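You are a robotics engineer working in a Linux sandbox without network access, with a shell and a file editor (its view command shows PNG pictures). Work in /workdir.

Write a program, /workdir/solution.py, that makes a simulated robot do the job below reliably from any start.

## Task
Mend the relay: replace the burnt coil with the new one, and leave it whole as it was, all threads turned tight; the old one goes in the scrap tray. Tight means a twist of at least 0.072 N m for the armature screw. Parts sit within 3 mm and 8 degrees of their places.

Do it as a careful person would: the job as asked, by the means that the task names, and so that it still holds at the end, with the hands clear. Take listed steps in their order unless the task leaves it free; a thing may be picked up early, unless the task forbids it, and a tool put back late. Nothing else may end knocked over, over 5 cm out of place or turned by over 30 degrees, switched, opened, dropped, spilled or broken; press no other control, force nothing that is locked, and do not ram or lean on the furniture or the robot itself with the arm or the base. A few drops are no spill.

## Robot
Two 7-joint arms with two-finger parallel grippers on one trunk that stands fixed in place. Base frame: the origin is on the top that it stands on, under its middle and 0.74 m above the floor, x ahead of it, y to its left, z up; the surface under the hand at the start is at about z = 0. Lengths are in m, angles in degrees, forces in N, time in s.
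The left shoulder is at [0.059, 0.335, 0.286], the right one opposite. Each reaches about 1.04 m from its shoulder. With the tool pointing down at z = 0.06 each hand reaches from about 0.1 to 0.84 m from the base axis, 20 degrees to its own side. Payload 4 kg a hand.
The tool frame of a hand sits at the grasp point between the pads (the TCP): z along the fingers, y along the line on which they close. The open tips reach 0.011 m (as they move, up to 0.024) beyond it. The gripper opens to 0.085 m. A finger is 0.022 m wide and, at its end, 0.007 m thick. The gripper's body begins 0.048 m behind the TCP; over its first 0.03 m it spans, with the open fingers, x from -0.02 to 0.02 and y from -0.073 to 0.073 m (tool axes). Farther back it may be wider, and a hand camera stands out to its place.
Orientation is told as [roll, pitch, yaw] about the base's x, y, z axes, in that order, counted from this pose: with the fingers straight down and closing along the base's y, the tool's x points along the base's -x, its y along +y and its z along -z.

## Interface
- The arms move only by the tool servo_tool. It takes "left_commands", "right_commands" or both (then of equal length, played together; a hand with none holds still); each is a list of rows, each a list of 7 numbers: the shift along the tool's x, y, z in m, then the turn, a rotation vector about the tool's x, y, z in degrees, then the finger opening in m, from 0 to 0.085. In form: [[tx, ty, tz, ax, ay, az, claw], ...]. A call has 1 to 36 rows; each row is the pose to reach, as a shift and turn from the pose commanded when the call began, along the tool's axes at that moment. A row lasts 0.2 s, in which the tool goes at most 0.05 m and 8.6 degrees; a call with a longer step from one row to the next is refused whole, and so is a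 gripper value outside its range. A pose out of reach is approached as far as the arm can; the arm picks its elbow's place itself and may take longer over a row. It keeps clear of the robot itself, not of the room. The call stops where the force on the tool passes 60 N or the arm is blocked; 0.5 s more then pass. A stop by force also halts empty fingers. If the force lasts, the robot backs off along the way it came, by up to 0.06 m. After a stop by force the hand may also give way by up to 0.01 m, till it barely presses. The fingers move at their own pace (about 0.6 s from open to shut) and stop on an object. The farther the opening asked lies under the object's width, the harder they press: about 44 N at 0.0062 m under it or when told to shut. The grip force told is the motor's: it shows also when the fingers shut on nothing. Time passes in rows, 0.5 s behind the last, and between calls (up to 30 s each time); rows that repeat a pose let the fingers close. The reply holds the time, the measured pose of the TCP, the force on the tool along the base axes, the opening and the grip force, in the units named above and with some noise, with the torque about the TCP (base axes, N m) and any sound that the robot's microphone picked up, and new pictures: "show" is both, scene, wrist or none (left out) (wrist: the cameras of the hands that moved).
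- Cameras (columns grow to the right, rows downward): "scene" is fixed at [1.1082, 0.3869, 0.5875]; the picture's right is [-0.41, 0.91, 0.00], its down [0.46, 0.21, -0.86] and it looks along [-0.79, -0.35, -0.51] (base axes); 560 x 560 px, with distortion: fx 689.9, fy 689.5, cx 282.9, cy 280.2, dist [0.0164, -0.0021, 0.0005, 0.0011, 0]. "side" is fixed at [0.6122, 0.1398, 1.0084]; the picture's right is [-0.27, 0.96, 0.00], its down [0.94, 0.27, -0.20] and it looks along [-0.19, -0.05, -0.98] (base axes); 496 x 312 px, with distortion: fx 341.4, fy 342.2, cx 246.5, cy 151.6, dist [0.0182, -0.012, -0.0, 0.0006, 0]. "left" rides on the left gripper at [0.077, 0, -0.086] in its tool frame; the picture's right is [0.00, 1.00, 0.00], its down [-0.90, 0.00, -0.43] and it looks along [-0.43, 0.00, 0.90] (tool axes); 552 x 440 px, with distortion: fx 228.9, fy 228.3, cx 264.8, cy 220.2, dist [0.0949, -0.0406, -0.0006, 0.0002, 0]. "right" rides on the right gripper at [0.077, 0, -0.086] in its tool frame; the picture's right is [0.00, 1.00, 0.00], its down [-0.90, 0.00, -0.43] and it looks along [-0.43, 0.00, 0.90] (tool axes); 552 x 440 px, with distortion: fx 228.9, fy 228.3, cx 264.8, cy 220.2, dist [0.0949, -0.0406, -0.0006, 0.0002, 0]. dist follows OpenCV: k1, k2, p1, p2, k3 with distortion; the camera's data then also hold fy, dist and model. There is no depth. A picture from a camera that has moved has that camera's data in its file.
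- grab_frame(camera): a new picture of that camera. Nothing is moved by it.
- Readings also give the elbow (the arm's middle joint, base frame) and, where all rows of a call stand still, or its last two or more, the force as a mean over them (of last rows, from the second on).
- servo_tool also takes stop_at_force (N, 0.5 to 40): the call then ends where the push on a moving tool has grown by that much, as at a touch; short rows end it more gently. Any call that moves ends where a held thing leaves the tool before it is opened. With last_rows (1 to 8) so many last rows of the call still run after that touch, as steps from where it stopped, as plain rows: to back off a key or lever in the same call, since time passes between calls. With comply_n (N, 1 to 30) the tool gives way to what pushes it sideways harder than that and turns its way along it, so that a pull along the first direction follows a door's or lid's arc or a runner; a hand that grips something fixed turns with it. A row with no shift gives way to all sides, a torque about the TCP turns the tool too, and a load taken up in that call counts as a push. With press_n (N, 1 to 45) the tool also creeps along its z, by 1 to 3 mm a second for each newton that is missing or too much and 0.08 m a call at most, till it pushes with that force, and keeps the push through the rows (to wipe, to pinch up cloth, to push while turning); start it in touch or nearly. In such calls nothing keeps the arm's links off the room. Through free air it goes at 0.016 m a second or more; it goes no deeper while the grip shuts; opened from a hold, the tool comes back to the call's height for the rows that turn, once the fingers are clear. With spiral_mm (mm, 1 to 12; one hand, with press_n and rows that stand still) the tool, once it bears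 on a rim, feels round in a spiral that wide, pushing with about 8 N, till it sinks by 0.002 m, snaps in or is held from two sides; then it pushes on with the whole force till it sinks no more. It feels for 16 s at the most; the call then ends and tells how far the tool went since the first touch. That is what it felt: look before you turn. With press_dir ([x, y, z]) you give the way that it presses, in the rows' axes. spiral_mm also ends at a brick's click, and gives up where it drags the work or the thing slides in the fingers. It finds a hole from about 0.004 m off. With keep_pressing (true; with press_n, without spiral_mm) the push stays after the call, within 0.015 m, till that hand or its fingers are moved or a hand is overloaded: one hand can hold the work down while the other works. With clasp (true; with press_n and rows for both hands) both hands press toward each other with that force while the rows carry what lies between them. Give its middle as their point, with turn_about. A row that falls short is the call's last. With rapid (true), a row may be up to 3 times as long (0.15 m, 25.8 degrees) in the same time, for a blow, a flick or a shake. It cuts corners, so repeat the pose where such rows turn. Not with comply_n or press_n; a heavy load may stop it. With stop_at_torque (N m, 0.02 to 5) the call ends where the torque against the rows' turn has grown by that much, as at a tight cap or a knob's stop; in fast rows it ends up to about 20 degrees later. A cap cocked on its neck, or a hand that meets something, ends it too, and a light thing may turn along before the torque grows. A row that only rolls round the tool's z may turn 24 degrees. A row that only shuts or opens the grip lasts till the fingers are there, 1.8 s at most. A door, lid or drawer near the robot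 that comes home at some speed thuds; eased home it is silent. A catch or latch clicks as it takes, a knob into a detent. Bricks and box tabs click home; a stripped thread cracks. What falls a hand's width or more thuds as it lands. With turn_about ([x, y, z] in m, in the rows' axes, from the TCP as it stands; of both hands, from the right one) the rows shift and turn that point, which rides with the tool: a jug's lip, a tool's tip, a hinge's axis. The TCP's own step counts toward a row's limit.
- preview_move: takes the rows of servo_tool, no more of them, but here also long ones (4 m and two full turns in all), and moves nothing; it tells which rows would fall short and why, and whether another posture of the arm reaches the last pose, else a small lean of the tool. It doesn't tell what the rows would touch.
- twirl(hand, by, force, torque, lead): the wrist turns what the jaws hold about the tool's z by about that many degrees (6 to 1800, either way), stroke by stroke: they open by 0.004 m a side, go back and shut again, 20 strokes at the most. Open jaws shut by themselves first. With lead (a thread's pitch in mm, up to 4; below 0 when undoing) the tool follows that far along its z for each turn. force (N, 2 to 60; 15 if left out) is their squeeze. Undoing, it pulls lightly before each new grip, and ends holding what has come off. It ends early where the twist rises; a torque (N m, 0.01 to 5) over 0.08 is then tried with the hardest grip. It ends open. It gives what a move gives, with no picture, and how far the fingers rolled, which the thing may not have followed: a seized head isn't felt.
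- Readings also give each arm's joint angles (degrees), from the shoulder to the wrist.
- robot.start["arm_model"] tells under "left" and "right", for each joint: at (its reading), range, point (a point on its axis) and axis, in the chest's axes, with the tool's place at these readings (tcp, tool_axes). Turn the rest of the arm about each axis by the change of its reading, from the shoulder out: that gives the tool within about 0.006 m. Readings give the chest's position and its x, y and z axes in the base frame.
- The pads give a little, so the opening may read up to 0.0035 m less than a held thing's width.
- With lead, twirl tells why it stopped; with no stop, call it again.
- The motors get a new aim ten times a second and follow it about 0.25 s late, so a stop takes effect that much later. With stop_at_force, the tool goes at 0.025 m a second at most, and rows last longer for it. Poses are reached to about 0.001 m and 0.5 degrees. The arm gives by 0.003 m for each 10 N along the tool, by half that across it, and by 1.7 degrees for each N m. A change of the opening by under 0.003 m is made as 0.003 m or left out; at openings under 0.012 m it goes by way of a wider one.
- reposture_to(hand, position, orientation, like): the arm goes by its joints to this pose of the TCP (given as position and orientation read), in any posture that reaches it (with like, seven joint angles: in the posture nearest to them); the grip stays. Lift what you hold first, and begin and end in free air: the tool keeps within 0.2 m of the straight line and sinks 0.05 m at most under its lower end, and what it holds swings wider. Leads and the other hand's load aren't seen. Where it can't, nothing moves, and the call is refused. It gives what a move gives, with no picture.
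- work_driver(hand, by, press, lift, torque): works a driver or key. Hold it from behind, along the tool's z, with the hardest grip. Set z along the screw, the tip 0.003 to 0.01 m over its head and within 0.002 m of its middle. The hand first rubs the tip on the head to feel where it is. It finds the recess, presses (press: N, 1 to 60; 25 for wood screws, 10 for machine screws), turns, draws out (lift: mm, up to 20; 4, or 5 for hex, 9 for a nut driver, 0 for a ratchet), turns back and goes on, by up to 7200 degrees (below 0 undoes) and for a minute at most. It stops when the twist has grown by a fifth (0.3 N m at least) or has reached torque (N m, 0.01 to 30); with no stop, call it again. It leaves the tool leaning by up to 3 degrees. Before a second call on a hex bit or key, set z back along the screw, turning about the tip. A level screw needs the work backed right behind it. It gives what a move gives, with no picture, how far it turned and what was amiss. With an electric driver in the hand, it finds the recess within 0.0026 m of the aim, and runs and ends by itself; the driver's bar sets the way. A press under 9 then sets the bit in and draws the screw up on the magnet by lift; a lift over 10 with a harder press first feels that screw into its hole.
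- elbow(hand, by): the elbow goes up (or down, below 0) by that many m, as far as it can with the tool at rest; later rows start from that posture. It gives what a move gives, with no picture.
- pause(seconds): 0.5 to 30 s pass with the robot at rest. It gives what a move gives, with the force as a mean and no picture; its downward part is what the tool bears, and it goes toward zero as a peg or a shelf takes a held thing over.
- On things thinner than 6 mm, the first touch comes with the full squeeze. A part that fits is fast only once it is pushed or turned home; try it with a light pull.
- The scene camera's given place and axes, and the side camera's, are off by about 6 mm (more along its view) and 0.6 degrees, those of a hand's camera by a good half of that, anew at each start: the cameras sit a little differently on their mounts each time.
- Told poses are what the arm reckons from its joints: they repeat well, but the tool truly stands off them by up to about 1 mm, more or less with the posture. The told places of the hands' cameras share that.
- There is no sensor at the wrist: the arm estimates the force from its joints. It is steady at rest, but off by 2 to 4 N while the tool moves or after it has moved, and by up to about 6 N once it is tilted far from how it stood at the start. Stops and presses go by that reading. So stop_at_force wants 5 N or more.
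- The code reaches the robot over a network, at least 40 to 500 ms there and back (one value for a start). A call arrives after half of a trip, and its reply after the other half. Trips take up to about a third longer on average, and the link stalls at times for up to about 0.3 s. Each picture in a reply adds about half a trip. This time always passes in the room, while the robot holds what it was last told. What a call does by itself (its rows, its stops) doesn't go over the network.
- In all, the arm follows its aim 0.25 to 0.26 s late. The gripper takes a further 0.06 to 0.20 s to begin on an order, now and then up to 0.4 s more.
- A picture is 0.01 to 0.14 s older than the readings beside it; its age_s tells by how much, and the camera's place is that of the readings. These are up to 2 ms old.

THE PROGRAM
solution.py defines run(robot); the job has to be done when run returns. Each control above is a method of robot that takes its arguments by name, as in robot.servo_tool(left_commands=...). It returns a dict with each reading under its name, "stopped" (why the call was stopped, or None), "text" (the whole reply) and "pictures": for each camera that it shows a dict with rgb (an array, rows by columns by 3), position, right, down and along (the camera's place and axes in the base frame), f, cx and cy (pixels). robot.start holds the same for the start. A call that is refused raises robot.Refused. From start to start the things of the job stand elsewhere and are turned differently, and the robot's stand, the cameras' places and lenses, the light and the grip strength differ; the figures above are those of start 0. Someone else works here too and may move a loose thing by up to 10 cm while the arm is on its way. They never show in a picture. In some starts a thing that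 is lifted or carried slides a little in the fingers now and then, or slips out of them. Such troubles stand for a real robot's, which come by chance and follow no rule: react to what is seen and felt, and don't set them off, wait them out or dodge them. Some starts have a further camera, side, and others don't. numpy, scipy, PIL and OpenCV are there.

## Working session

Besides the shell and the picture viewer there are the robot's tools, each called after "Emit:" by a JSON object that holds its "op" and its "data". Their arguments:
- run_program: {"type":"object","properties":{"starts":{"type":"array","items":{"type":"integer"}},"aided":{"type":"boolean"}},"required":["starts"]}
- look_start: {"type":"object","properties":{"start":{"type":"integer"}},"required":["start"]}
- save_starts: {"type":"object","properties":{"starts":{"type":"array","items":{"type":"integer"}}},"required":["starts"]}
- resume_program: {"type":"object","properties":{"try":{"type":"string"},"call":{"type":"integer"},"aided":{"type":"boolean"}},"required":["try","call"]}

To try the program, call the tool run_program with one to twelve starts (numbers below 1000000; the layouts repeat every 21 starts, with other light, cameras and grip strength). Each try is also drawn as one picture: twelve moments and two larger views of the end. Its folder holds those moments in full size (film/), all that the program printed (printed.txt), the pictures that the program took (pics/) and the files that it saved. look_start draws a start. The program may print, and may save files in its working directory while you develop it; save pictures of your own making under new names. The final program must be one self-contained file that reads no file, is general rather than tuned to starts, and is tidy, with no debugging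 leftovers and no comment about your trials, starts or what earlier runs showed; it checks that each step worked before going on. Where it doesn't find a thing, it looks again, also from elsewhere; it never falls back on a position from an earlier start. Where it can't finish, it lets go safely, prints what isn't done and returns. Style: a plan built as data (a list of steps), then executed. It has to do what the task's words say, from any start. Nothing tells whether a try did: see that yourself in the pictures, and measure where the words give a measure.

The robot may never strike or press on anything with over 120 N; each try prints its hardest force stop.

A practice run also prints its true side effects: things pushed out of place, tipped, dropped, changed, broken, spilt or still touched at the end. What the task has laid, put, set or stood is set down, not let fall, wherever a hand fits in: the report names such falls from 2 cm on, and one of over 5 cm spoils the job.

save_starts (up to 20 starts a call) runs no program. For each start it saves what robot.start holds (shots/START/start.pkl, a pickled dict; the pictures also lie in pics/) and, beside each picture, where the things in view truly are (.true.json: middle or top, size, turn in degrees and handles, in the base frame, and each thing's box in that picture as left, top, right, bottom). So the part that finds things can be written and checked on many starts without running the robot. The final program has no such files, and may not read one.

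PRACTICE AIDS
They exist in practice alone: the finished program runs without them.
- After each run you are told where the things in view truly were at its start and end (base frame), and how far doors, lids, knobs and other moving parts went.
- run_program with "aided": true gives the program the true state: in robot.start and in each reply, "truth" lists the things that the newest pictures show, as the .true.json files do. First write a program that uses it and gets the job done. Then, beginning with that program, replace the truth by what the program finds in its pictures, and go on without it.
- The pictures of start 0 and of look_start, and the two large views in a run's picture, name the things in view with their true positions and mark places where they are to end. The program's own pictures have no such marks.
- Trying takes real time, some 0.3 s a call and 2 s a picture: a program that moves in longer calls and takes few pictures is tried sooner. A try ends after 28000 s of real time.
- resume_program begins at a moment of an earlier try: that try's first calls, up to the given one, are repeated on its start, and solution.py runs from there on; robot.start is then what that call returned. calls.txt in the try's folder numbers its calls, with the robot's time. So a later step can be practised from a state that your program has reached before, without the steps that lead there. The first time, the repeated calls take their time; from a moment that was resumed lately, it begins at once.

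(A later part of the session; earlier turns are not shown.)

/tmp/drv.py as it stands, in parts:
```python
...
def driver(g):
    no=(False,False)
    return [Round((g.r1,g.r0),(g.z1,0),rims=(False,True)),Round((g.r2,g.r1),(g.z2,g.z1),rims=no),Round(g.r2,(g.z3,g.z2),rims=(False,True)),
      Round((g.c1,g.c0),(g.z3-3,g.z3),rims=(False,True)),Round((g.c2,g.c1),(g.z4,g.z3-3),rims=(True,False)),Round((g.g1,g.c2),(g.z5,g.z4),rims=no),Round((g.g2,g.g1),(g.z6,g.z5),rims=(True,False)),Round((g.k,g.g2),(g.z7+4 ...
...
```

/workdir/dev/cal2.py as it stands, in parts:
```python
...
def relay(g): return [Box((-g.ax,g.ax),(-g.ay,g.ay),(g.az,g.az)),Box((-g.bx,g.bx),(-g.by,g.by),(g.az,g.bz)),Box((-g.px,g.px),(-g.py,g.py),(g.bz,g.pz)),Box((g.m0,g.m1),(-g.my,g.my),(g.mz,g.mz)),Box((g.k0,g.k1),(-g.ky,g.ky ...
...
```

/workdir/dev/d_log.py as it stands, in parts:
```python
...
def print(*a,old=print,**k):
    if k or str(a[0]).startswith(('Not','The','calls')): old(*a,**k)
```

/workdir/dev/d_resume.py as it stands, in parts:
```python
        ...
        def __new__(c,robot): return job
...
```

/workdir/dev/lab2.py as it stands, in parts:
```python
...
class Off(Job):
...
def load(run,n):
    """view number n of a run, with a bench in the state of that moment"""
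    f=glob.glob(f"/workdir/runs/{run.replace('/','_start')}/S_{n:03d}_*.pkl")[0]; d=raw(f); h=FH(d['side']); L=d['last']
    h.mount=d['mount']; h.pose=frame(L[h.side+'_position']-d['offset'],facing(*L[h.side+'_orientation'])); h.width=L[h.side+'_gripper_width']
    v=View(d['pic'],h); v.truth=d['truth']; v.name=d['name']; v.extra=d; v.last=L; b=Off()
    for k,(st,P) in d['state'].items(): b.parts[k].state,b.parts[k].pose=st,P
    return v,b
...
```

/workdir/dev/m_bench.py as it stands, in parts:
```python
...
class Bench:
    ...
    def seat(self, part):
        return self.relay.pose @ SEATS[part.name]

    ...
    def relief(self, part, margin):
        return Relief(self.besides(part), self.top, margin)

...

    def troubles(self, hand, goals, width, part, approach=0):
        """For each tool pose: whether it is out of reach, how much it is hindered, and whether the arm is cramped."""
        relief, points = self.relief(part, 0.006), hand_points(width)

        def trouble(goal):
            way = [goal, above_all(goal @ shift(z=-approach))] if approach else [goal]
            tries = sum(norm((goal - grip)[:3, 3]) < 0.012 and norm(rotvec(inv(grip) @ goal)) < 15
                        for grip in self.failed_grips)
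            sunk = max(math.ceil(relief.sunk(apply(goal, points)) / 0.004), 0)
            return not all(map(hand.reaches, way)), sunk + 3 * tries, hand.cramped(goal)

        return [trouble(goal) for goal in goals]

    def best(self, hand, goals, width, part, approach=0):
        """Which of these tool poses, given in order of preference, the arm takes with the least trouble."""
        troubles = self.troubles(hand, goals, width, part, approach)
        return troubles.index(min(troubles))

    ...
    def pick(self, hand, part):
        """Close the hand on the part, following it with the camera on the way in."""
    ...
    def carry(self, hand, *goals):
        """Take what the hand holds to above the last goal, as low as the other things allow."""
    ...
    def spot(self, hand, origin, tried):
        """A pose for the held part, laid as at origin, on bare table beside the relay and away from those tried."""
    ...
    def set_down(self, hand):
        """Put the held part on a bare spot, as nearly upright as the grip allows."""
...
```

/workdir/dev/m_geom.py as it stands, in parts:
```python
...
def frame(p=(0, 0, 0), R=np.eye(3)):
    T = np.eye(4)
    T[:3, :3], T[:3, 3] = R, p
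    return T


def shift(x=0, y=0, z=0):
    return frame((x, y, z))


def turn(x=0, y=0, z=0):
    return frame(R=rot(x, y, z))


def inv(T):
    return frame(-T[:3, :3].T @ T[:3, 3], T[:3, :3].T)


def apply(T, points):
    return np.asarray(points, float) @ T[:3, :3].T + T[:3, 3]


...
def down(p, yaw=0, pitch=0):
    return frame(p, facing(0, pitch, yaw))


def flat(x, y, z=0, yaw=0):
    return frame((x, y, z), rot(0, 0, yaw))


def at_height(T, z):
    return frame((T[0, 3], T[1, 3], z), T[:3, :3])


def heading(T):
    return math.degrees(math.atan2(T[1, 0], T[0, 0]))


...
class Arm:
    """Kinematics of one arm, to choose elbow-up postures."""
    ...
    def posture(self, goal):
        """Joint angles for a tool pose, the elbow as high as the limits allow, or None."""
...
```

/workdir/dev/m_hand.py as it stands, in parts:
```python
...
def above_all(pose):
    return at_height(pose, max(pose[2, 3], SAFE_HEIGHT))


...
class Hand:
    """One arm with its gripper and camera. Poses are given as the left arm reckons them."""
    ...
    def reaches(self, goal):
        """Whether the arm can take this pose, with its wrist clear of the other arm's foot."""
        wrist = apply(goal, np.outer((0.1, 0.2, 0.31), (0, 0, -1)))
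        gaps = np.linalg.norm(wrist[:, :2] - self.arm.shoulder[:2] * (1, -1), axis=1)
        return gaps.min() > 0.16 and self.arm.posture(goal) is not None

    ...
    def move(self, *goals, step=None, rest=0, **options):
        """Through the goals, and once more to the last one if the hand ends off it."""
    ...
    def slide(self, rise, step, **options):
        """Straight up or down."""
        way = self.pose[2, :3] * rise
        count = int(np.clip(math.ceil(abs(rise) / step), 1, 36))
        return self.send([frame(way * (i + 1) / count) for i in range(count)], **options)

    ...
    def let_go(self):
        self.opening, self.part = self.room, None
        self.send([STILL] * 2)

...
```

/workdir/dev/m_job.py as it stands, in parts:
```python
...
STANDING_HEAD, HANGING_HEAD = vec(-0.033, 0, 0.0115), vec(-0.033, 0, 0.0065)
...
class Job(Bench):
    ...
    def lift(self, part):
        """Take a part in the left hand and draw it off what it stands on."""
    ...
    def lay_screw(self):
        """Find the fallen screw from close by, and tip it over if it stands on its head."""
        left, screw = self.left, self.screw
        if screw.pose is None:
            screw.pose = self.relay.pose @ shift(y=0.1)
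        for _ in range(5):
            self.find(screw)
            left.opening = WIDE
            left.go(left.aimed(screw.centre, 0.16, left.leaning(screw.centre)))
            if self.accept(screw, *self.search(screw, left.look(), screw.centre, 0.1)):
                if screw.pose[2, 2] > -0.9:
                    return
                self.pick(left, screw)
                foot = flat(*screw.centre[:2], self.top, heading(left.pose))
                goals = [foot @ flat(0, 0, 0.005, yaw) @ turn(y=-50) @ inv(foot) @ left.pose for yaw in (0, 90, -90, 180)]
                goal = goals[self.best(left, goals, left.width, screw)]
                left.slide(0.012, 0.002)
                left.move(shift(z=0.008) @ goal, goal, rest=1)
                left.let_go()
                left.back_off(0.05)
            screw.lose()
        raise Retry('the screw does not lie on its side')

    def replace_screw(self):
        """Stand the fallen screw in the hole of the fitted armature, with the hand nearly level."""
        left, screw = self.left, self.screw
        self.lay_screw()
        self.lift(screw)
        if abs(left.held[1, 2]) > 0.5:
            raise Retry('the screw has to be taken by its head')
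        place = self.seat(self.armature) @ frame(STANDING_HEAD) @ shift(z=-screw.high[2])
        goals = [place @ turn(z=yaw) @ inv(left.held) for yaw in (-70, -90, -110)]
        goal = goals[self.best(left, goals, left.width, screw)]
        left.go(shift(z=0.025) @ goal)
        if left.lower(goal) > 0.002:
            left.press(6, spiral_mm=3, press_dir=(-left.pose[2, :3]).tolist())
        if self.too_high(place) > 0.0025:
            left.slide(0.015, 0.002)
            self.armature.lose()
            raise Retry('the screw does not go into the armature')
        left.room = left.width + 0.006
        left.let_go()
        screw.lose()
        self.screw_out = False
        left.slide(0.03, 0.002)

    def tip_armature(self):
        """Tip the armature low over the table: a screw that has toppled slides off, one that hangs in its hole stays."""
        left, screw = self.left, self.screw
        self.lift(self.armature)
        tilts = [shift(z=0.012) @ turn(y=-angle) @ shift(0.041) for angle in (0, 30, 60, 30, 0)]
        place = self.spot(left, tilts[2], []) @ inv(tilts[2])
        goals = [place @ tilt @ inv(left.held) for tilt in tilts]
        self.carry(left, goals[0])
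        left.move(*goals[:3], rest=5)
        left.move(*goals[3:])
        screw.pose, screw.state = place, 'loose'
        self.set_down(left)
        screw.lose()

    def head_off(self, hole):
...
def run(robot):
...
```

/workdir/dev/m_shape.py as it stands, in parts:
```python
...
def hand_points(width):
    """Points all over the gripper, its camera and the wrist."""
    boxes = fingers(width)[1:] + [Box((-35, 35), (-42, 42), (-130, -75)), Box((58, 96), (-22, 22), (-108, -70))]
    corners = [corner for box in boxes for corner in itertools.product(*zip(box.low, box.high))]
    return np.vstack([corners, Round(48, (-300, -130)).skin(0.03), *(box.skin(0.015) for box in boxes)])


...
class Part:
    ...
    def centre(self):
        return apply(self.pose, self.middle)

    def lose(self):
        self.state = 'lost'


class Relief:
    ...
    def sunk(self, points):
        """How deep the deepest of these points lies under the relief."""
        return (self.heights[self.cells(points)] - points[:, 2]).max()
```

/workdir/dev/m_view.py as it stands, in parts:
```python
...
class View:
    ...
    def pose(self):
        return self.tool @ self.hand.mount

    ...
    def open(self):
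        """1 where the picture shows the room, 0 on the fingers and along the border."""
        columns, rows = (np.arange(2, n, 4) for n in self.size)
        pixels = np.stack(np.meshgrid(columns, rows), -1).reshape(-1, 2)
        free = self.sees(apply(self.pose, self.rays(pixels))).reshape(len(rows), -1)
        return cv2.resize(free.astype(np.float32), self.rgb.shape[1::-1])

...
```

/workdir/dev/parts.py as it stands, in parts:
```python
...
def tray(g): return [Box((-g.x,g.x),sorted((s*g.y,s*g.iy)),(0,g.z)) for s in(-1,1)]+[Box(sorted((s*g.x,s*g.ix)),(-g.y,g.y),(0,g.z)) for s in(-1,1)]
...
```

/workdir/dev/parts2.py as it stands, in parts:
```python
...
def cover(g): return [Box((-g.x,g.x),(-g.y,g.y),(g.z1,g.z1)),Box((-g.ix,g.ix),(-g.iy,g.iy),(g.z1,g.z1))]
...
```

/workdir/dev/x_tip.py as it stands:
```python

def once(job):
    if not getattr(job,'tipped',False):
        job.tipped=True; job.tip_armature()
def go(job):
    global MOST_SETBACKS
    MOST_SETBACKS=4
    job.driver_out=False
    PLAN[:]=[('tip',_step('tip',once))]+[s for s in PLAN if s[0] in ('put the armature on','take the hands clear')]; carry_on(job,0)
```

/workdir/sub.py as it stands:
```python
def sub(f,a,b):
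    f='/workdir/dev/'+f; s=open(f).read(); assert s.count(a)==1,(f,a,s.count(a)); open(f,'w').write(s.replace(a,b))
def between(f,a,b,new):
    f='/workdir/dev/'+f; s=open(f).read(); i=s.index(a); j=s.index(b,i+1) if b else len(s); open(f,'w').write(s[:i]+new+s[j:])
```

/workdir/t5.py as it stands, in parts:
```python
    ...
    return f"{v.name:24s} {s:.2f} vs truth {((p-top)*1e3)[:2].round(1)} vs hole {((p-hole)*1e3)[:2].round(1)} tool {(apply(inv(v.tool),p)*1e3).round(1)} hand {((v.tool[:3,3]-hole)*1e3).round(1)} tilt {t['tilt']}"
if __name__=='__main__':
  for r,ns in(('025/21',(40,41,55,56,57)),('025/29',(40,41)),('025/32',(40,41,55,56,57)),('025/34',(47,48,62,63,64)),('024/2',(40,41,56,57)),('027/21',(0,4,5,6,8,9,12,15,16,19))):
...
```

View /workdir/runs/049_start73/film.png

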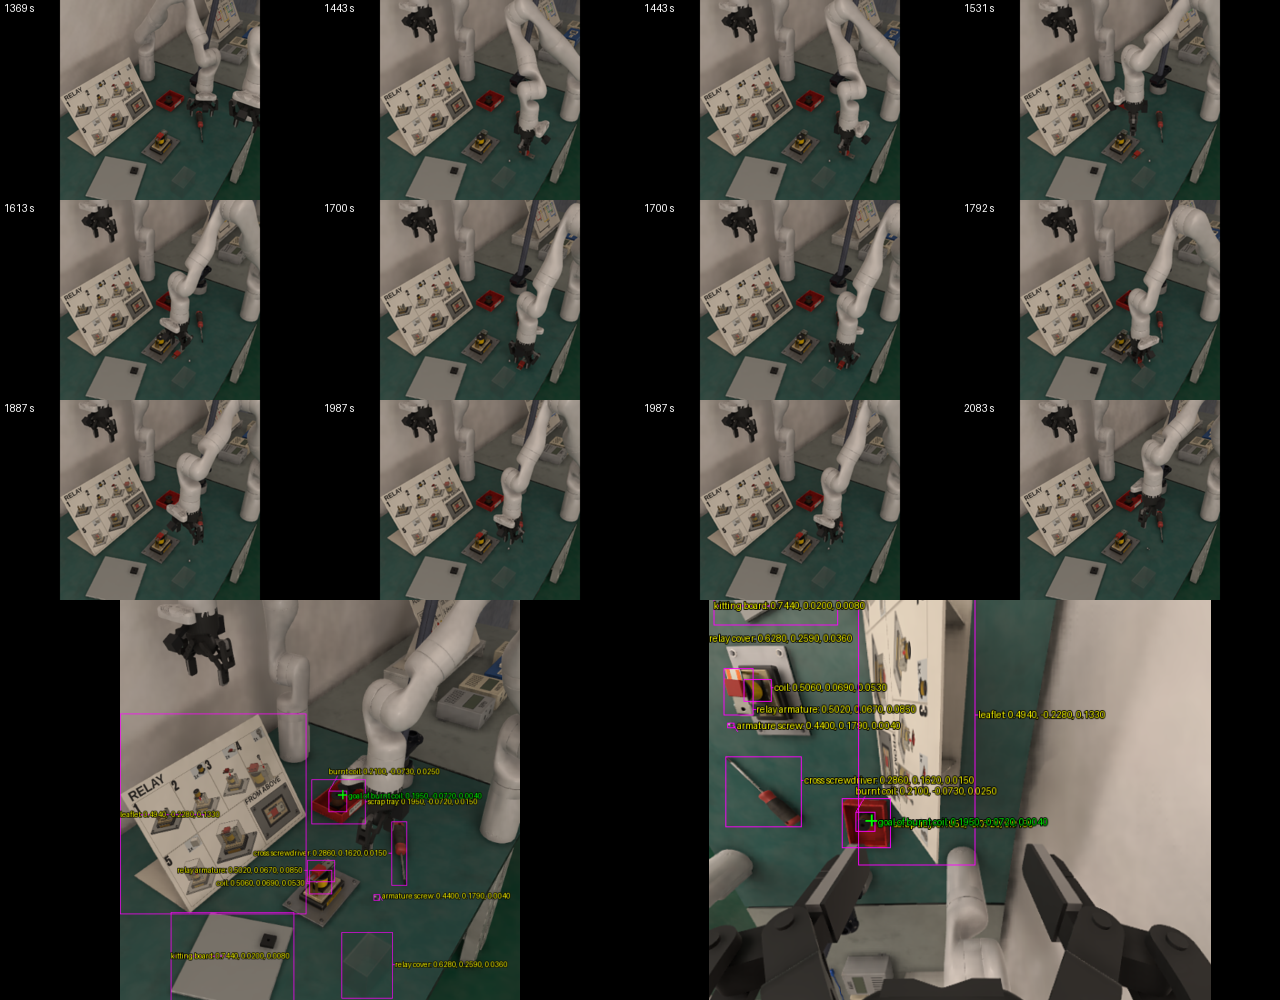

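```bash
cd /workdir && cat dev/m_shape.py
```

```text
# ---------------------------------------------------------------- shapes (given in mm, kept in m)

class Box:
    def __init__(self, x, y, z, colour=None):
        self.low, self.high = np.array([x, y, z], float).T / 1000
        self.colour = colour

    def edges(self, eye, gap):
        """Points on the edges that face the eye, and the edges' directions."""
        points, ways = [], []
        for a, b, c in ((0, 1, 2), (1, 2, 0), (2, 0, 1)):
            count = int((self.high[a] - self.low[a]) / gap + 0.3)
            for i, u in ((-1, self.low[b]), (1, self.high[b])):
                for j, w in ((-1, self.low[c]), (1, self.high[c])):
                    if i * (eye[b] - u) > 0 or j * (eye[c] - w) > 0 or self.colour == 'clear':
                        p = np.zeros((count, 3))
                        p[:, a], p[:, b], p[:, c] = spread(self.low[a], self.high[a], count), u, w
                        points.append(p)
                        ways.append(np.tile(np.eye(3)[a], (count, 1)))
        return np.vstack(points or [np.zeros((0, 3))]), np.vstack(ways or [np.zeros((0, 3))])

    def skin(self, gap):
        ticks = [np.r_[a, spread(a, b, max(1, int((b - a) / gap))), b] for a, b in zip(self.low, self.high)]
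        grid = np.stack(np.meshgrid(*ticks), -1).reshape(-1, 3)
        return grid[((grid == self.low) | (grid == self.high)).sum(1) == 1]

    def hides(self, points, eye):
        way = eye - points + 1e-12
        a, b = (self.low + 2e-5 - points) / way, (self.high - 2e-5 - points) / way
        return np.maximum(np.minimum(a, b).max(1), 0) < np.minimum(np.maximum(a, b).min(1), 1)


class Underside(Box):
    """A flat face that shows from well below only, and then is all that shows of its part."""

    def faces(self, eye):
        return eye[2] < -0.6 * norm(eye)

    def edges(self, eye, gap):
        return super().edges(eye, gap) if self.faces(eye) else (np.zeros((0, 3)),) * 2

    def hides(self, points, eye):
        over = (points[:, :2] > self.low[:2] - 0.001) & (points[:, :2] < self.high[:2] + 0.001)
        return over.all(1) & (points[:, 2] > self.high[2] + 0.001) & self.faces(eye)


class Round:
    """A cylinder or cone along z; rims tells which of its two ends show as a line."""

    def __init__(self, radius, z, colour=None, at=(0, 0), rims=(True, True)):
        self.radius, self.z, self.at = np.ones(2) * radius / 1000, vec(*z) / 1000, vec(*at) / 1000
        self.colour, self.rims = colour, rims
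        self.low = vec(*(self.at - self.radius.max()), self.z[0])
        self.high = vec(*(self.at + self.radius.max()), self.z[1])

    def ring(self, radius, z, gap):
        angle = np.linspace(0, 2 * np.pi, max(6, int(2 * np.pi * radius / gap)), endpoint=False)
        out = np.c_[np.cos(angle), np.sin(angle), 0 * angle]
        return vec(*self.at, z) + radius * out, np.cross((0, 0, 1), out)

    def edges(self, eye, gap):
        parts = [self.ring(r, z, gap) for r, z, shown in zip(self.radius, self.z, self.rims) if shown]
        side = eye[:2] - self.at
        slope = (self.radius[1] - self.radius[0]) / (self.z[1] - self.z[0])
        graze = (self.radius[0] + slope * (eye[2] - self.z[0])) / max(norm(side), 1e-9)
        for sign in (-1, 1) if abs(graze) < 0.9 else ():
            angle = math.atan2(side[1], side[0]) + sign * math.acos(graze)
            a, b = np.c_[self.at + np.outer(self.radius, (math.cos(angle), math.sin(angle))), self.z]
            u = spread(0, 1, int(norm(b - a) / gap + 0.3))
            parts.append((a + np.outer(u, b - a), np.tile((b - a) / norm(b - a), (len(u), 1))))
        return tuple(np.vstack([np.zeros((0, 3))] + [part[i] for part in parts]) for i in (0, 1))

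    def skin(self, gap):
        u = spread(0, 1, max(1, int((self.z[1] - self.z[0]) / gap)))
        rings = list(zip(np.interp(u, (0, 1), self.radius), np.interp(u, (0, 1), self.z)))
        rings += [(0.65 * r, z) for r, z in zip(self.radius, self.z)]
        return np.vstack([self.ring(r, z, gap)[0] for r, z in rings])

    def hides(self, points, eye):
        way, q = eye - points + 1e-12, points[:, :2] - self.at
        slope = (self.radius[1] - self.radius[0]) / (self.z[1] - self.z[0])
        r, dr = self.radius[0] - 2e-5 + slope * (points[:, 2] - self.z[0]), slope * way[:, 2]
        u, v = ((z - points[:, 2]) / way[:, 2] for z in self.z + (2e-5, -2e-5))
        first, last = np.maximum(np.minimum(u, v), 0), np.minimum(np.maximum(u, v), 1)
        a = (way[:, :2] ** 2).sum(1) - dr * dr
        b = (q * way[:, :2]).sum(1) - r * dr
        c = (q * q).sum(1) - r * r
        nearest = np.clip(-b / np.where(abs(a) < 1e-12, 1e-12, a), first, last)
        return (first < last) & np.any([a * t * t + 2 * b * t + c < 0 for t in (first, nearest, last)], 0)


def spread(low, high, count):
    return low + (high - low) * (np.arange(count) + 1) / (count + 1)


def hidden(solids, points, eye):
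    return np.any([np.zeros(len(points), bool)] + [s.hides(points, eye) for s in solids if s.colour != 'clear'], 0)


def fingers(width):
    """What of the gripper may be in its camera's way."""
    half, tip = 500 * width, 22 - 14 * (width / 0.085) ** 2
    solids = [Box((-40, 30), (-45, 45), (-80, -50))]
    for s in (-1, 1):
        solids.append(Box((-12, 12), sorted((s * (half - 0.3), s * (half + 10))), (tip - 40, tip + 1)))
        solids.append(Box((-21, 21), sorted((s * (half + 1), s * 75)), (-70, tip - 33)))
    return solids


def hand_points(width):
    """Points all over the gripper, its camera and the wrist."""
    boxes = fingers(width)[1:] + [Box((-35, 35), (-42, 42), (-130, -75)), Box((58, 96), (-22, 22), (-108, -70))]
    corners = [corner for box in boxes for corner in itertools.product(*zip(box.low, box.high))]
    return np.vstack([corners, Round(48, (-300, -130)).skin(0.03), *(box.skin(0.015) for box in boxes)])


def grid(span, step, axes=np.eye(3)[:2]):
    ticks = np.arange(-round(span / step), round(span / step) + 1) * step
    return np.stack(np.meshgrid(*[ticks] * len(axes)), -1).reshape(-1, len(axes)) @ axes


class Part:
    """A thing's shape, and what is known of its pose in the base frame.

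    solids show in pictures and unseen ones only take up room. mark is the colour, middle and size
    of the patch that gives it away, period the turn after which it looks the same, faint the
    strength of its edges, sure the likeness that counts as seeing it, rests its poses on a level
    top, the proper one first, and twin the turn end for end after which it looks nearly the same.
    Its state is lost, loose (found as it happens to lie), parked (put on the bare table), held or
    fitted (in the relay).
    """

    def __init__(self, name, solids, unseen=(), mark=None, period=360, faint=1.0, sure=0.42, rests=(STILL,), twin=None):
        self.name, self.solids, self.unseen = name, solids, unseen
        self.period, self.faint, self.sure, self.rests, self.twin = period, faint, sure, rests, twin
        self.colour, self.mark, self.patch = (mark[0], vec(*mark[1]) / 1000, mark[2] / 1000) if mark else (None,) * 3
        bulk = [*solids, *unseen]
        self.low, self.high = np.min([s.low for s in bulk], 0), np.max([s.high for s in bulk], 0)
        self.middle = (self.low + self.high) / 2
        self.points = np.vstack([s.skin(0.009) for s in bulk])
        self.clear, self.tiny, self.paint = solids[0].colour == 'clear', norm(self.high - self.low) < 0.02, {}
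        for s in solids:
            if s.colour and not self.clear:
                skin = s.skin(0.12 * norm(s.high - s.low))
                self.paint[s.colour] = np.vstack([self.paint.get(s.colour, skin[:0]), skin])
        self.pose = None
        self.state = 'lost'

    @property
    def centre(self):
        return apply(self.pose, self.middle)

    def lose(self):
        self.state = 'lost'


class Relief:
    """The heights of some parts on the table, grown sideways by a margin."""

    def __init__(self, parts, top, margin):
        heights = np.full((400, 400), top, np.float32)
        for part in parts:
            points = apply(part.pose, part.points)
            np.maximum.at(heights, self.cells(points), points[:, 2])
        self.heights = cv2.dilate(heights, cv2.getStructuringElement(cv2.MORPH_ELLIPSE, [2 * round(margin / 0.004) + 1] * 2))

    @staticmethod
    def cells(points):
        return tuple(np.clip((points[:, :2] + (0.3, 0.7)) / 0.004, 0, 399).astype(int).T)

    def sunk(self, points):
        """How deep the deepest of these points lies under the relief."""
        return (self.heights[self.cells(points)] - points[:, 2]).max()
```

```bash
cd /workdir && cat dev/m_view.py; cat dev/d_resume.py; cat dev/x_on2.py
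```

```text
# ---------------------------------------------------------------- pictures

class View:
    """A picture of a hand's camera."""

    def __init__(self, picture, hand):
        self.hand, self.tool, self.fingers = hand, hand.pose, fingers(hand.width)
        self.rgb = picture['rgb'].astype(np.float32)
        self.soft = np.sqrt(self.rgb + 4)
        self.size = vec(*self.rgb.shape[1::-1])
        self.focal = vec(picture['f'], picture.get('fy', picture['f']))
        self.middle = vec(picture['cx'], picture['cy'])
        self.distortion = vec(*picture.get('dist', [0] * 5))

    @property
    def pose(self):
        return self.tool @ self.hand.mount

    def pixels(self, points):
        """Where points given in the camera's axes show."""
        depth = np.maximum(points[..., 2], 1e-3)
        x, y = points[..., 0] / depth, points[..., 1] / depth
        r = np.minimum(x * x + y * y, 2.5)
        k1, k2, p1, p2, k3 = self.distortion
        gain = 1 + r * (k1 + r * (k2 + r * k3))
        return np.stack([x * gain + 2 * p1 * x * y + p2 * (r + 2 * x * x),
                         y * gain + p1 * (r + 2 * y * y) + 2 * p2 * x * y], -1) * self.focal + self.middle

    def project(self, points):
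        return self.pixels(apply(inv(self.pose), points))

    def apart(self, point, other):
        """How far apart two points show: sideways, and up or down."""
        ray = point - self.pose[:3, 3]
        across = np.cross(ray, (0, 0, 1))
        return abs(np.array([axis / norm(axis) for axis in (across, np.cross(ray, across))]) @ (other - point))

    def rays(self, pixels):
        matrix = np.array([[self.focal[0], 0, self.middle[0]], [0, self.focal[1], self.middle[1]], [0, 0, 1]])
        q = cv2.undistortPoints(np.array(pixels, float).reshape(-1, 1, 2), matrix, self.distortion)[:, 0]
        return np.c_[q, np.ones(len(q))]

    def on_level(self, pixels, height):
        """Where the rays of these pixels meet a level plane."""
        rays = self.rays(pixels) @ self.pose[:3, :3].T
        return self.pose[:3, 3] + rays * (height - self.pose[2, 3]) / np.minimum(rays[:, 2:], -1e-3)

    def sees(self, points):
        """Which of these points are in the picture and not behind the fingers."""
        uv = self.project(points)
        inside = ((uv > 5) & (uv < self.size - 5)).all(1)
        return inside & ~hidden(self.fingers, apply(inv(self.tool), points), self.hand.mount[:3, 3])

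    def visible(self, solids, pose, points, others):
        shown = self.sees(apply(pose, points))
        for blockers, place in [(solids, pose), *others]:
            to_local = inv(place)
            shown &= ~hidden(blockers, apply(to_local @ pose, points), apply(to_local, self.pose[:3, 3]))
        return shown

    def outline(self, solids, pose, spacing, others=()):
        """Visible edge points of a shape, so many pixels apart, and the edges' normals in the picture."""
        eye = apply(inv(pose), self.pose[:3, 3])
        parts = [s.edges(eye, spacing * max(norm(eye), 0.1) / self.focal[0]) for s in solids]
        points, ways = (np.vstack([part[i] for part in parts]) for i in (0, 1))
        along = self.project(apply(pose, points + 1e-3 * ways)) - self.project(apply(pose, points))
        length = np.linalg.norm(along, axis=1)
        keep = length > 0.3e-3 * self.focal[0] / max(norm(eye), 0.2)
        if others is not None:
            keep &= self.visible(solids, pose, points, others)
        return points[keep], along[keep, ::-1] * (1, -1) / length[keep, None]

    def nearest_edges(self, pixels, normals, reach):
        """Offset along each normal to the likeliest edge, and that edge's strength."""
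        steps = np.arange(-reach - 1.5, reach + 1.51, 0.5)
        across = normals[:, None, None] * steps[:, None, None]
        along = (normals[:, ::-1] * (1, -1))[:, None, None] * vec(-1.5, 0, 1.5)[:, None]
        profile = sample(self.soft, pixels[:, None, None] + across + along, cv2.INTER_CUBIC).mean(2)
        slope = np.linalg.norm(profile[:, 3:] - profile[:, :-3], axis=2)
        steps = (steps[3:] + steps[:-3]) / 2
        peaks = slope[:, 1:-1] * ((slope[:, 1:-1] >= slope[:, :-2]) & (slope[:, 1:-1] > slope[:, 2:]))
        best = np.argmax(np.sqrt(peaks) * np.exp(-0.25 * (steps[1:-1] / (0.6 * reach)) ** 2), 1)
        rows = np.arange(len(best))
        a, b, c = (slope[rows, best + i] for i in range(3))
        return steps[best + 1] + np.clip(0.25 * (a - c) / np.minimum(a - 2 * b + c, -1e-6), -0.5, 0.5), peaks[rows, best]

    def open(self):
        """1 where the picture shows the room, 0 on the fingers and along the border."""
        columns, rows = (np.arange(2, n, 4) for n in self.size)
        pixels = np.stack(np.meshgrid(columns, rows), -1).reshape(-1, 2)
        free = self.sees(apply(self.pose, self.rays(pixels))).reshape(len(rows), -1)
        return cv2.resize(free.astype(np.float32), self.rgb.shape[1::-1])

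    def tones(self):
        """For each pixel: red against green, green against blue, and brightness against the picture's usual."""
        r, g, b = cv2.split(cv2.GaussianBlur(self.rgb, None, 0.7) + 2)
        return (r - g) / (r + g), (g - b) / (g + b), (r + g + b) / np.median((r + g + b)[self.open > 0.5])

    def tints(self):
        """For each colour, how well each pixel has it, from 0 to 1."""
        warm, golden, light = self.tones
        grey = ramp(warm, -0.1, -0.05) * ramp(warm, 0.16, 0.1) * ramp(golden, 0.3, 0.2)
        maps = {'red': ramp(warm, 0.13, 0.21) * ramp(golden, 0.3, 0.2),
                'yellow': ramp(golden, 0.17, 0.3) * ramp(warm, -0.05, 0.02) * ramp(warm, 0.26, 0.19),
                'brown': ramp(warm, 0.06, 0.11) * ramp(warm, 0.32, 0.26) * ramp(light, 1.3, 0.9),
                'dark': np.maximum(grey * ramp(light, 1.3, 0.9), ramp(light, 0.5, 0.35)),
                'pale': grey * ramp(light, 1.0, 1.3),
                'green': cv2.erode(ramp(warm, -0.005, -0.03) * self.open, np.ones((13, 13))),
                'steel': grey * ramp(warm, -0.035, -0.01),
                'white': grey * ramp(light, 1.4, 1.6)}
        return {colour: tint * self.open for colour, tint in maps.items()}

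    def slopes(self):
        """For each of eight directions, how strong an edge runs across it near each pixel."""
        soft = cv2.GaussianBlur(self.soft, None, 0.8)
        dx, dy = (cv2.Sobel(soft, -1, i, 1 - i, scale=0.2) for i in (1, 0))
        maps = [np.linalg.norm(dx * math.cos(a) + dy * math.sin(a), axis=2) for a in np.arange(8) * np.pi / 8]
        maps = [np.maximum(maps[i] - 1.5 * maps[i - 4], 0) * self.open for i in range(8)]
        return np.array([cv2.GaussianBlur(cv2.dilate(m, np.ones((3, 3))), None, 0.7) for m in maps])

    def lines(self):
        """The same for edges that are faint but long and straight, with the picture's grain taken off."""
        x, y = np.meshgrid(*[np.arange(-9, 10)] * 2)
        maps = []
        for a in np.arange(8) * np.pi / 8:
            across, along = x * math.cos(a) + y * math.sin(a), y * math.cos(a) - x * math.sin(a)
            kernel = across * np.exp(-0.5 * (across / 1.1) ** 2 - 0.5 * (along / 4) ** 2)
            maps.append(np.linalg.norm(cv2.filter2D(self.soft, -1, 2 * kernel / abs(kernel).sum()), axis=2))
        maps = np.array([cv2.dilate(m, np.ones((3, 3))) for m in maps])
        return np.maximum(maps - 1.2 * np.median(maps[:, self.tints['green'] > 0.5]) - 0.5 * np.roll(maps, 4, 0), 0)

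    def clutter(self, points):
        """The share of these points that shows something other than bare table."""
        cells = self.cells(points, np.zeros((1, 3)))
        return np.maximum(ramp(self.slopes.max(0)[cells], 0.5, 1.0), self.tints['white'][cells]).mean()

    def blobs(self, colour):
        """Middle and area of each patch of a colour."""
        _, _, stats, middles = cv2.connectedComponentsWithStats((self.tints[colour] > 0.5).astype(np.uint8))
        return [(m, area) for m, area in zip(middles[1:], stats[1:, cv2.CC_STAT_AREA]) if area > 8]

    def cells(self, points, shifts):
        uv = np.clip(self.project(points + shifts[:, None]), 0, self.size - 1).round().astype(int)
        return uv[..., 1], uv[..., 0]

    def silhouette(self, part, pose, shifts):
        """How well the part's silhouette stands out from the green table, for each of the shifts."""
        eye, size = self.pose[:3, 3], norm(part.high - part.low)
        way = apply(pose, part.middle) - eye
        across = np.linalg.svd([way])[2][1:]
        points = eye + way + grid(0.6 * size, 0.04 * size, across)
        covered = hidden(part.solids, apply(inv(pose), points + 0.2 * (points - eye)), apply(inv(pose), eye))
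        model, seen = covered - covered.mean(), self.tones[0][self.cells(points, shifts)]
        seen = seen - seen.mean(1, keepdims=True)
        return seen @ model / (norm(model) * np.sqrt((seen * seen + 1e-4).sum(1)))

    def likeness(self, part, pose, shifts=np.zeros((1, 3)), others=()):
        """How much the picture looks like the part at this pose, from 0 to 1, for each of the shifts."""
        if part.tiny:
            return self.silhouette(part, pose, shifts)
        others = [(part.unseen, pose), *others]
        points, normals = self.outline(part.solids, pose, 5, others)
        direction = np.round(np.arctan2(normals[:, 1], normals[:, 0]) * 8 / np.pi).astype(int) % 8
        cells = self.cells(apply(pose, points), shifts)
        strength = np.tanh((self.lines if part.clear else self.slopes)[(direction, *cells)] / part.faint)
        if part.clear:
            weights = 1 + (apply(pose, points)[:, 2] > apply(pose, part.points)[:, 2].max() - 0.002)
            counted = weights * self.tints['green'][cells]
            return (counted * strength).sum(1) / (0.5 * counted.sum(1) + 0.5 * weights.sum() + 12)
        pixels = self.project(apply(pose, points))
        weights = 1 / np.exp(-((pixels - pixels[:, None]) ** 2).sum(2) / 8).sum(1)
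        tints, shares = [], []
        for colour, skin in part.paint.items():
            shown = skin[self.visible(part.solids, pose, skin, others)]
            if len(shown) > 3:
                tints.append(self.tints[colour][self.cells(apply(pose, shown), shifts)].mean(1))
                shares.append(min(len(shown) / len(skin), 0.14) ** 2)
        return strength @ weights / (weights.sum() + 6) * (0.2 + 0.8 * np.average(tints, 0, shares) if tints else 1)


def ramp(x, zero, one):
    return np.clip((x - zero) / (one - zero), 0, 1)


def sample(image, pixels, method=cv2.INTER_LINEAR):
    rows = pixels.astype(np.float32).reshape(len(pixels), -1, 2)
    found = cv2.remap(image, rows, None, method, borderMode=cv2.BORDER_REPLICATE)
    return found.reshape(*pixels.shape[:-1], -1)


def nudge(x):
    return frame(x[:3], rot(*x[3:6]))


def fit_edges(sightings, freedom, reaches=(4, 3, 2, 1.5, 1.5), faint=1.0):
    """Parameters, a priori zero within freedom, that put shapes' edges on those in the pictures.

    A sighting is (view, solids, place, others): place(x) gives the shape's pose for the
    parameters x, and others are the (solids, pose) that may stand in front of it.
    """
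    freedom = vec(*freedom)
    x, free = 0 * freedom, np.flatnonzero(freedom)
    for reach in reaches:
        rows = [np.zeros((0, len(free) + 2))]
        for view, solids, place, others in sightings:
            points, normals = view.outline(solids, place(x), 4, others)
            if len(points):
                pixels = view.project(apply(place(x), points))
                moved = [view.project(apply(place(x + 1e-3 * freedom * (np.arange(len(x)) == i)), points))
                         for i in free]
                slopes = ((np.array(moved) - pixels) * normals).sum(2) * 1e3
                rows.append(np.column_stack([*view.nearest_edges(pixels, normals, reach), *slopes]))
        rows = np.vstack(rows)
        offset, strength, J = rows[:, 0], rows[:, 1], rows[:, 2:]
        step = np.zeros(len(free))
        for _ in range(6):
            weight = np.minimum(strength / faint, 1) / (1 + ((offset - J @ step) / (0.3 * reach)) ** 2) ** 2
            step = np.linalg.solve(J.T @ (weight[:, None] * J) + np.eye(len(free)),
                                   J.T @ (weight * offset) - x[free] / freedom[free])
        x[free] += step * freedom[free]
    return x
import base64,zlib
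def restore(robot):
    model,st,ov=pickle.loads(zlib.decompress(base64.b64decode(BLOB)))
    pic=dict(position=[0,0,0],right=[1,0,0],down=[0,1,0],along=[0,0,1])
    class R:
        start=dict(robot.start,**model,pictures=dict(left=pic,right=pic)); Refused=robot.Refused
        def __getattr__(s,k): return getattr(robot,k)
    j=REAL_JOB(R()); vars(j).update(st['job'])
    for k,(a,b) in st['parts'].items(): j.parts[k].state,j.parts[k].pose=a,b
    for k,h in st['hands'].items(): vars(getattr(j,k)).update(h,part=h['part'] and j.parts[h['part']])
    now=j.link.readings
    for p,last in ov:
        j.link.readings=last; j.overviews.append(View(dict(p,rgb=cv2.imdecode(p['rgb'],1)),j.left))
    j.link.readings=now
    return j
REAL_JOB,real_run=Job,run
def carry_on(job,index):
    """the rest of the plan with this job"""
    global Job,PLAN
    class J(REAL_JOB):
        def __new__(c,robot): return job
    Job=J; PLAN=PLAN[index:]; real_run(job.link.robot)
def run(robot):
    job=restore(robot); go(job); print('calls',D.calls,'time',D.t)

KEEP=('take the armature off','put the armature on','take the hands clear')

def go(job):
    global MOST_SETBACKS
    MOST_SETBACKS=6
    keep=[s for s in PLAN if s[0] in KEEP]
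    PLAN[:]=keep; carry_on(job,0)
```

```bash
cd /workdir && cat > /tmp/a.py <<'E'
from lab2 import *
import types
def bench(run,call):
    d='/workdir/runs/'+run.replace('/','_start')
    f=open(d+'/states.pkl','rb')
    while True:
        n,st=pickle.load(f)
        if n>=call: break
    b=Off(); b.failed_grips=[]
    for k,(a,p) in st['parts'].items(): b.parts[k].state,b.parts[k].pose=a,p
    model=pickle.load(open(d+'/model.pkl','rb'))
    for side in('left','right'):
        h=Hand.__new__(Hand); h.side=side; h.arm=Arm(model,side); vars(h).update(st['hands'][side]); h.part=h.part and b.parts[h.part]; setattr(b,side,h)
    return b
if __name__=='__main__':
  b=bench('049/73',197); left=b.left; screw=b.screw
  P=screw.pose@inv(left.held); print(P)
  foot = flat(*screw.centre[:2], b.top, heading(P))
  goals = [foot @ flat(0, 0, 0.005, yaw) @ turn(y=-50) @ inv(foot) @ P for yaw in (0, 90, -90, 180)]
  print(b.troubles(left,goals,.0087,screw))
  for g in goals: print(g[:3,2], left.arm.posture(g), b.relief(screw,.006).sunk(apply(g,hand_points(.0087))))
E
cp /tmp/a.py dev/off.py; ./py /tmp/a.py; grep -n "" runs/049_start73/log.txt | sed -n '/\[197 /,/\[210 /p' | cut -c1-250
```

```text
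[[ 0.88  0.48  0.    0.5 ]
 [ 0.48 -0.88  0.    0.22]
 [ 0.   -0.   -1.    0.02]
 [ 0.    0.    0.    1.  ]]
[(False, 0, np.False_), (False, 2, np.True_), (True, 0, np.False_), (False, 4, np.True_)]
[ 0.67  0.37 -0.64] [ 58.43  53.99  15.   130.35 108.73  39.44 170.88] -0.00236352786622622
[-0.37  0.67 -0.64] [  30.82   72.42    0.     54.55   23.22   98.3  -155.79] 0.004319937532873422
[ 0.37 -0.67 -0.64] None -0.00236352786622622
[-0.67 -0.37 -0.64] [ -0.78  73.49   0.    51.84 -21.45 100.62 157.17] 0.015220297193166213
114:[197 t1931]  close left True 0.0087 [-0.7, -0.7, 0.3] [-0.1, 0.2, -179.9] q [ 15.  42.   1. 104.  -0.  34. -14.]
115:[198 t1933] INHAND armature screw left [-5.56 -0.08 17.78] belief [-6.74  0.   18.52] yaw -108.0 tilt 179 z 0.019
116:[200 t1939] TROUBLE Retry the left hand fell short of its goal ['fit_armature:1783', 'replace_screw:1707', 'lay_screw:1698', 'move:258']
117:[200 t1939] == recover
118:[200 t1939]  spot screw [439.64 179.82  12.46] -90
119:[207 t1956]  lower screw 0.2 [439.7 186.3] q [ 38.  40.  24. 115. -30.  31. -81.] err [-0.5  -1.31 -0.87] yaw -71.3 tilt 106/178
120:[210 t1961]  match screw parked 049_release 0.80 d [0.21 0.37 0.  ] err [-0.28  0.06 -1.04] yaw -70.3 tilt 106/180
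```

```bash
cd /workdir && cat > /tmp/a.py <<'E'
from off import *
for c in (198,199):
  b=bench('049/73',c); left=b.left; screw=b.screw
  P=screw.pose@inv(left.held); print(c,P[:3,3],P[:3,2],heading(P))
b=bench('049/73',198); left=b.left; screw=b.screw
P=shift(z=-.012)@screw.pose@inv(left.held)
foot = flat(*screw.centre[:2], b.top, heading(P))
goals = [foot @ flat(0, 0, 0.005, yaw) @ turn(y=-50) @ inv(foot) @ P for yaw in (0, 90, -90, 180)]
print(b.troubles(left,goals,.0087,screw))
for g in goals: print(g[:3,2], left.arm.posture(g), b.relief(screw,.006).sunk(apply(g,hand_points(.0087))))
E
./py /tmp/a.py; grep -n -i "screw" runs/049_start73/printed.txt | head
```

```text
198 [0.5  0.22 0.04] [ 0.  0. -1.] 0.10000000000000492
199 [0.5  0.2  0.04] [ 0.02  0.71 -0.71] 89.10000000000001
[(True, 0, True), (False, 3, np.True_), (False, 4, np.False_), (True, 6, np.True_)]
[ 0.77  0.   -0.64] None -0.0025403792343941765
[-0.    0.77 -0.64] [  39.79   63.85    0.     77.97   36.89   78.6  -151.03] 0.011088496314454743
[ 0.   -0.77 -0.64] [-17.78  56.31   0.   103.64 -59.17  58.55 157.56] 0.015411622034105621
[-0.77 -0.   -0.64] None 0.023829961599473447
```

```bash
cd /workdir && cat > /tmp/a.py <<'E'
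from off import *
b=bench('049/73',251); left=b.left; screw=b.screw
print(left.held, left.arm.limit)
yaws=(-30,-50,-70,-90,-110,-130,-150,180,150,130,110,90,70,50,30,0)
print(yaws)
for y in (.07,.12):
  for x in (.40,.45,.5,.55):
    for ry in (-8,8):
      b.relay.pose=flat(x,y,0,ry)
      for p in (b.armature,b.coil): p.pose=b.seat(p)
      b.cover.pose=flat(.62,y+.2,0,0); b.driver.state='lost'; b.tray.state='lost'; b.burnt.state='lost'
      place = b.seat(b.armature) @ frame(STANDING_HEAD) @ shift(z=-screw.high[2])
      goals = [place @ turn(z=yaw) @ inv(left.held) for yaw in yaws]
      s=''
      for g in goals:
        t=b.troubles(left,[g],.0087,screw)[0]
        s+=' '+''.join('+' if left.reaches(at_height(g,z)) else '-' for z in (g[2,3],g[2,3]+.025,.18))+str(t[1])+('c' if t[2] else ' ')
      print(x,y,ry,s)
print([np.round(g[:3,2],2) for g in goals[:5]])
E
./py /tmp/a.py
```

```text
[[ 0.28  0.    0.96 -0.02]
 [-0.   -1.    0.   -0.  ]
 [ 0.96 -0.   -0.28  0.02]
 [ 0.    0.    0.    1.  ]] [[-175.  175.]
 [-126.  126.]
 [-175.  175.]
 [   2.  145.]
 [-175.  175.]
 [-117.  117.]
 [-175.  175.]]
(-30, -50, -70, -90, -110, -130, -150, 180, 150, 130, 110, 90, 70, 50, 30, 0)
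0.4 0.07 -8  ---0c ---0c ++-2c +++2  +++2c +++1c +++3c ---3c ---3c ---1c ---2c +++2c +++2c +++0c +++0  ---0c
0.4 0.07 8  ---0c ---0c ---2c ++-2c +++2  +++1c +++3c ---3c ---3c ---1c ---2c ---2c +++2c +++0c +++0c ++-0 
0.45 0.07 -8  ---0c ---0c ++-2  +++0  +++2c +++1c ---3c ---3c ---3c ---1c ---0c +++2c +++2c +++0  +++0  ---0c
0.45 0.07 8  ---0c ---0c ---2c ---2  +++0  +++1c +++3c ---3c ---3c ---1c ---2c ---0c +++2c +++0c +++0  +--0 
0.5 0.07 -8  ---0c +--0c --+2  +++2  +++2c +++1c ---3c ---3c ---3c ---1c ---2c ++-2c +++2c +++0  +++0  ---0c
0.5 0.07 8  ---0c ---0c +++2c --+2  +++2  +++1c +++3c ---3c ---3c ---1c ---2c ---2c +++2c +++0c +++0  ++-0 
0.55 0.07 -8  ---0c +++0  +++2  +++0  +++2c ++-1c ---3c ---3c ---3c ---1c ---0c ---2c +++2c +++0  +++0  +++0c
0.55 0.07 8  ---0c ---0c +++2  +++2  +++0  +++1c ---3c ---3c ---3c ---1c ---2c ---0c +++2c +++0c +++0  +++0 
0.4 0.12 -8  ---0c ---0c +++2c +++2  +++2c +++1c +++3c ---3c ---3c ---1c +--2c +++2c +++2c +++0c +++0  ---0c
0.4 0.12 8  ---0c ---0c ---2c ++-2c +++2  +++1c +++3c ---3c ---3c ---1c ---2c ++-2c +++2c +++0c +++0c ++-0c
0.45 0.12 -8  ---0c ---0c +--2  +++0  +++2c +++1c ---3c ---3c ---3c ---1c ---2c +++0c +++2c +++0  --+0  ---0c
0.45 0.12 8  ---0c ---0c ---2c --+0  +++2  +++1c +++3c ---3c ---3c ---1c ---2c ---0c +++2c +++0c +++0  ++-0c
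0.5 0.12 -8  ---0c ++-0c --+2  +++2  +++2c +++1c ---3c ---3c ---3c ---1c ---2c +++2c +++2c +++0  --+0  ---0c
0.5 0.12 8  ---0c ---0c +++2c +++2  +++2  +++1c +++3c ---3c ---3c ---1c ---2c ---2c +++2c +++0c +++0  +++0c
0.55 0.12 -8  ---0c ++-0  +++2  +++0  +++2c ---1c ---3c ---3c ---3c ---1c ---2c +++0c +++2c +++0  --+0  ---0c
0.55 0.12 8  ---0c ---0c +++2  +++0  +++2  +++1c ---3c ---3c ---3c ---1c ---2c ---0c +++2c +++0  +++0  +++0 
[array([ 0.89, -0.36, -0.28]), array([ 0.71, -0.64, -0.28]), array([ 0.45, -0.85, -0.28]), array([ 0.13, -0.95, -0.28]), array([-0.2 , -0.94, -0.28])]
```

```bash
cd /workdir && cat > /tmp/e.py <<'E'
from sub import *
sub('m_job.py','''                self.pick(left, screw)
                foot = flat(*screw.centre[:2], self.top, heading(left.pose))
                goals = [foot @ flat(0, 0, 0.005, yaw) @ turn(y=-50) @ inv(foot) @ left.pose for yaw in (0, 90, -90, 180)]
                goal = goals[self.best(left, goals, left.width, screw)]
                left.slide(0.012, 0.002)
                left.move(shift(z=0.008) @ goal, goal, rest=1)
                left.let_go()
''','''                self.lift(screw)
                tilted = turn(y=-50) @ down((0, 0, 0), 180) @ left.held
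                place = self.spot(left, frame((0, 0, 0.005) - apply(tilted, (0, 0, screw.high[2]))) @ tilted, [])
                self.carry(left, place @ inv(left.held))
                left.move(place @ inv(left.held), rest=1)
                left.let_go()
''')
sub('m_job.py','''(-70, -90, -110)]
        goal = goals[self.best(left, goals, left.width, screw)]''','''(-90, -70, -110)]
        goal = goals[self.best(left, goals, left.width, screw, 0)]''')
sub('m_job.py','''        self.set_down(left)
        screw.lose()
''','''        self.set_down(left)
''')
sub('m_bench.py','def troubles(self, hand, goals, width, part, approach=0):','def troubles(self, hand, goals, width, part, approach=None):')
sub('m_bench.py','def best(self, hand, goals, width, part, approach=0):','def best(self, hand, goals, width, part, approach=None):')
sub('m_bench.py','way = [goal, above_all(goal @ shift(z=-approach))] if approach else [goal]','way = [goal] if approach is None else [goal, above_all(goal @ shift(z=-approach))]')
E
./py /tmp/e.py && ./mkx 047/73 506 x_tip.py
```

```text
2265 solution.py
smoke ok
```

Emit:
{"op": "resume_program", "data": {"try": "047_start73", "call": 506, "aided": true}}

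```text
start 73: the program ran to its end; ended at 1593 s after 82 calls; force stops 0; side effects: none; picture: runs/050_start73/film.png
truly, at the start (base frame, m): coil middle [0.647, -0.001, 0.029], turned -1.0 degrees; relay armature middle [0.502, 0.07, 0.084], turned 180.0 degrees; armature screw middle [0.475, 0.07, 0.077], turned 180.0 degrees; relay cover middle [0.5, 0.07, 0.06], turned 180.0 degrees; burnt coil middle [0.506, 0.07, 0.053], turned 180.0 degrees; scrap tray top [0.195, -0.072, 0.004], turned 177.0 degrees; leaflet middle [0.494, -0.228, 0.133], turned 177.0 degrees; cross screwdriver middle [0.286, 0.162, 0.015], turned 32.0 degrees; scrap tray middle [0.195, -0.072, 0.015], turned 177.0 degrees
truly, at the end (base frame, m): coil middle [0.506, 0.07, 0.053], turned 0.0 degrees; relay armature middle [0.503, 0.069, 0.084], turned 178.0 degrees; armature screw middle [0.475, 0.07, 0.082], turned 104.0 degrees; relay cover middle [0.628, 0.259, 0.036], turned 176.0 degrees; burnt coil middle [0.21, -0.073, 0.025], turned 176.0 degrees; scrap tray top [0.195, -0.072, 0.004], turned 177.0 degrees; leaflet middle [0.494, -0.228, 0.133], turned 177.0 degrees; cross screwdriver middle [0.286, 0.162, 0.015], turned 33.0 degrees
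The relay is mended.
calls 82 time 1592.6
calls 82 time 1592.6
```

```bash
cd /workdir && W=200 ./lg 050/73 0 330 | cut -c1-200 | grep -v " match"
```

```text
[0 t0] AT coil [0.506, 0.07, 0.053] yaw 0.0 tilt 0
[0 t0] AT relay armature [0.502, 0.069, 0.084] yaw 179.0 tilt 0
[0 t0] SCREW [0.476, 0.073, 0.082] tilt 58
[0 t0] AT relay cover [0.628, 0.259, 0.036] yaw 176.0 tilt 0
[0 t0] AT burnt coil [0.21, -0.073, 0.025] yaw 176.0 tilt 0
[0 t0] AT cross screwdriver [0.286, 0.162, 0.015] yaw 33.0 tilt 0
[0 t0] AT scrap tray [0.195, -0.072, 0.015] yaw 177.0 tilt 0
[0 t0] AT leaflet [0.494, -0.228, 0.133] yaw 177.0 tilt 0
[0 t0] == tip
[4 t1386] AT kitting board [0.744, 0.02, 0.008] yaw -159.0 tilt 0
[14 t1406] close left True 0.022 [0.8, -1.2, -0.2] [-0.3, 0.1, -1.5] q [28. 40. -3. 88. 2. 52. 150.]
[15 t1410] INHAND relay armature left [5.11 0.57 19.2] belief [6.03 0. 19.25] yaw 179.0 tilt 0 z 0.095
[16 t1411] spot armature [499.64 189.32 46.97] -90
[19 t1432] SCREW [0.511, 0.239, 0.004] tilt 74
[21 t1436] spot armature [439.64 263.82 -0.54] -90
[28 t1452] lower armature 1.3 [439.9 263.9] q [47. 50. 57. 119. -60. 47. -43.] err [-0.2 -1.04 0.06] yaw 0.0 tilt 0/0
[29 t1454] AT relay armature [0.44, 0.271, 0.007] yaw 90.0 tilt 0
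[31 t1458] == fit_armature
[44 t1488] close left True 0.022 [2.4, -1.1, 1.2] [-0.3, 0.1, -90.1] q [11. 37. 2. 118. -2. 25. -97.]
[44 t1488] hole 013_pick 0.89 [0.8 0.8]
[45 t1490] INHAND relay armature left [6.27 0.65 18.51] belief [5.13 0. 19.13] yaw 90.0 tilt 0 z 0.018
[52 t1508] lower armature -0.3 [507.5 69.8] q [62. 52. 60. 90. -48. 67. -171.] err [0.24 -0.17 -1.49] yaw 0.3 tilt 0/0
[53 t1510] AT relay armature [0.502, 0.07, 0.084] yaw 179.0 tilt 0
[55 t1513] hole 015_release 0.96 [-0.3 0.1]
[58 t1527] search screw 016_lay_screw 0.83 [510.28 239.47 2.75] err [-0.72 0.47 -1.25] yaw -35.7 tilt 0/74
[69 t1556] close left True 0.0087 [0.1, -2.9, 0.3] [0.0, 0.0, 58.8] q [12. 42. -2. 104. 2. 33. 106.]
[70 t1558] INHAND armature screw left [-12.33 0.1 21.] belief [-11.36 0. 22.25] yaw 101.0 tilt 74 z 0.016
[78 t1577] lower screw 1.4 [474.9 87.2] q [-10. 60. -2. 110. -78. 74. 170.] err [-0.16 -1.12 0.91] yaw -14.8 tilt 74/0
[79 t1578] SCREW [0.475, 0.07, 0.082] tilt 0
[80 t1582] == clear_hands
[82 t1593] END {'coil': ([0.506, 0.07, 0.053], 0.0, 0), 'relay armature': ([0.503, 0.069, 0.084], 178.0, 0), 'armature screw': ([0.475, 0.07, 0.082], 104.0, 0), 'relay cover': ([0.628, 0.259, 0.036], 
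```

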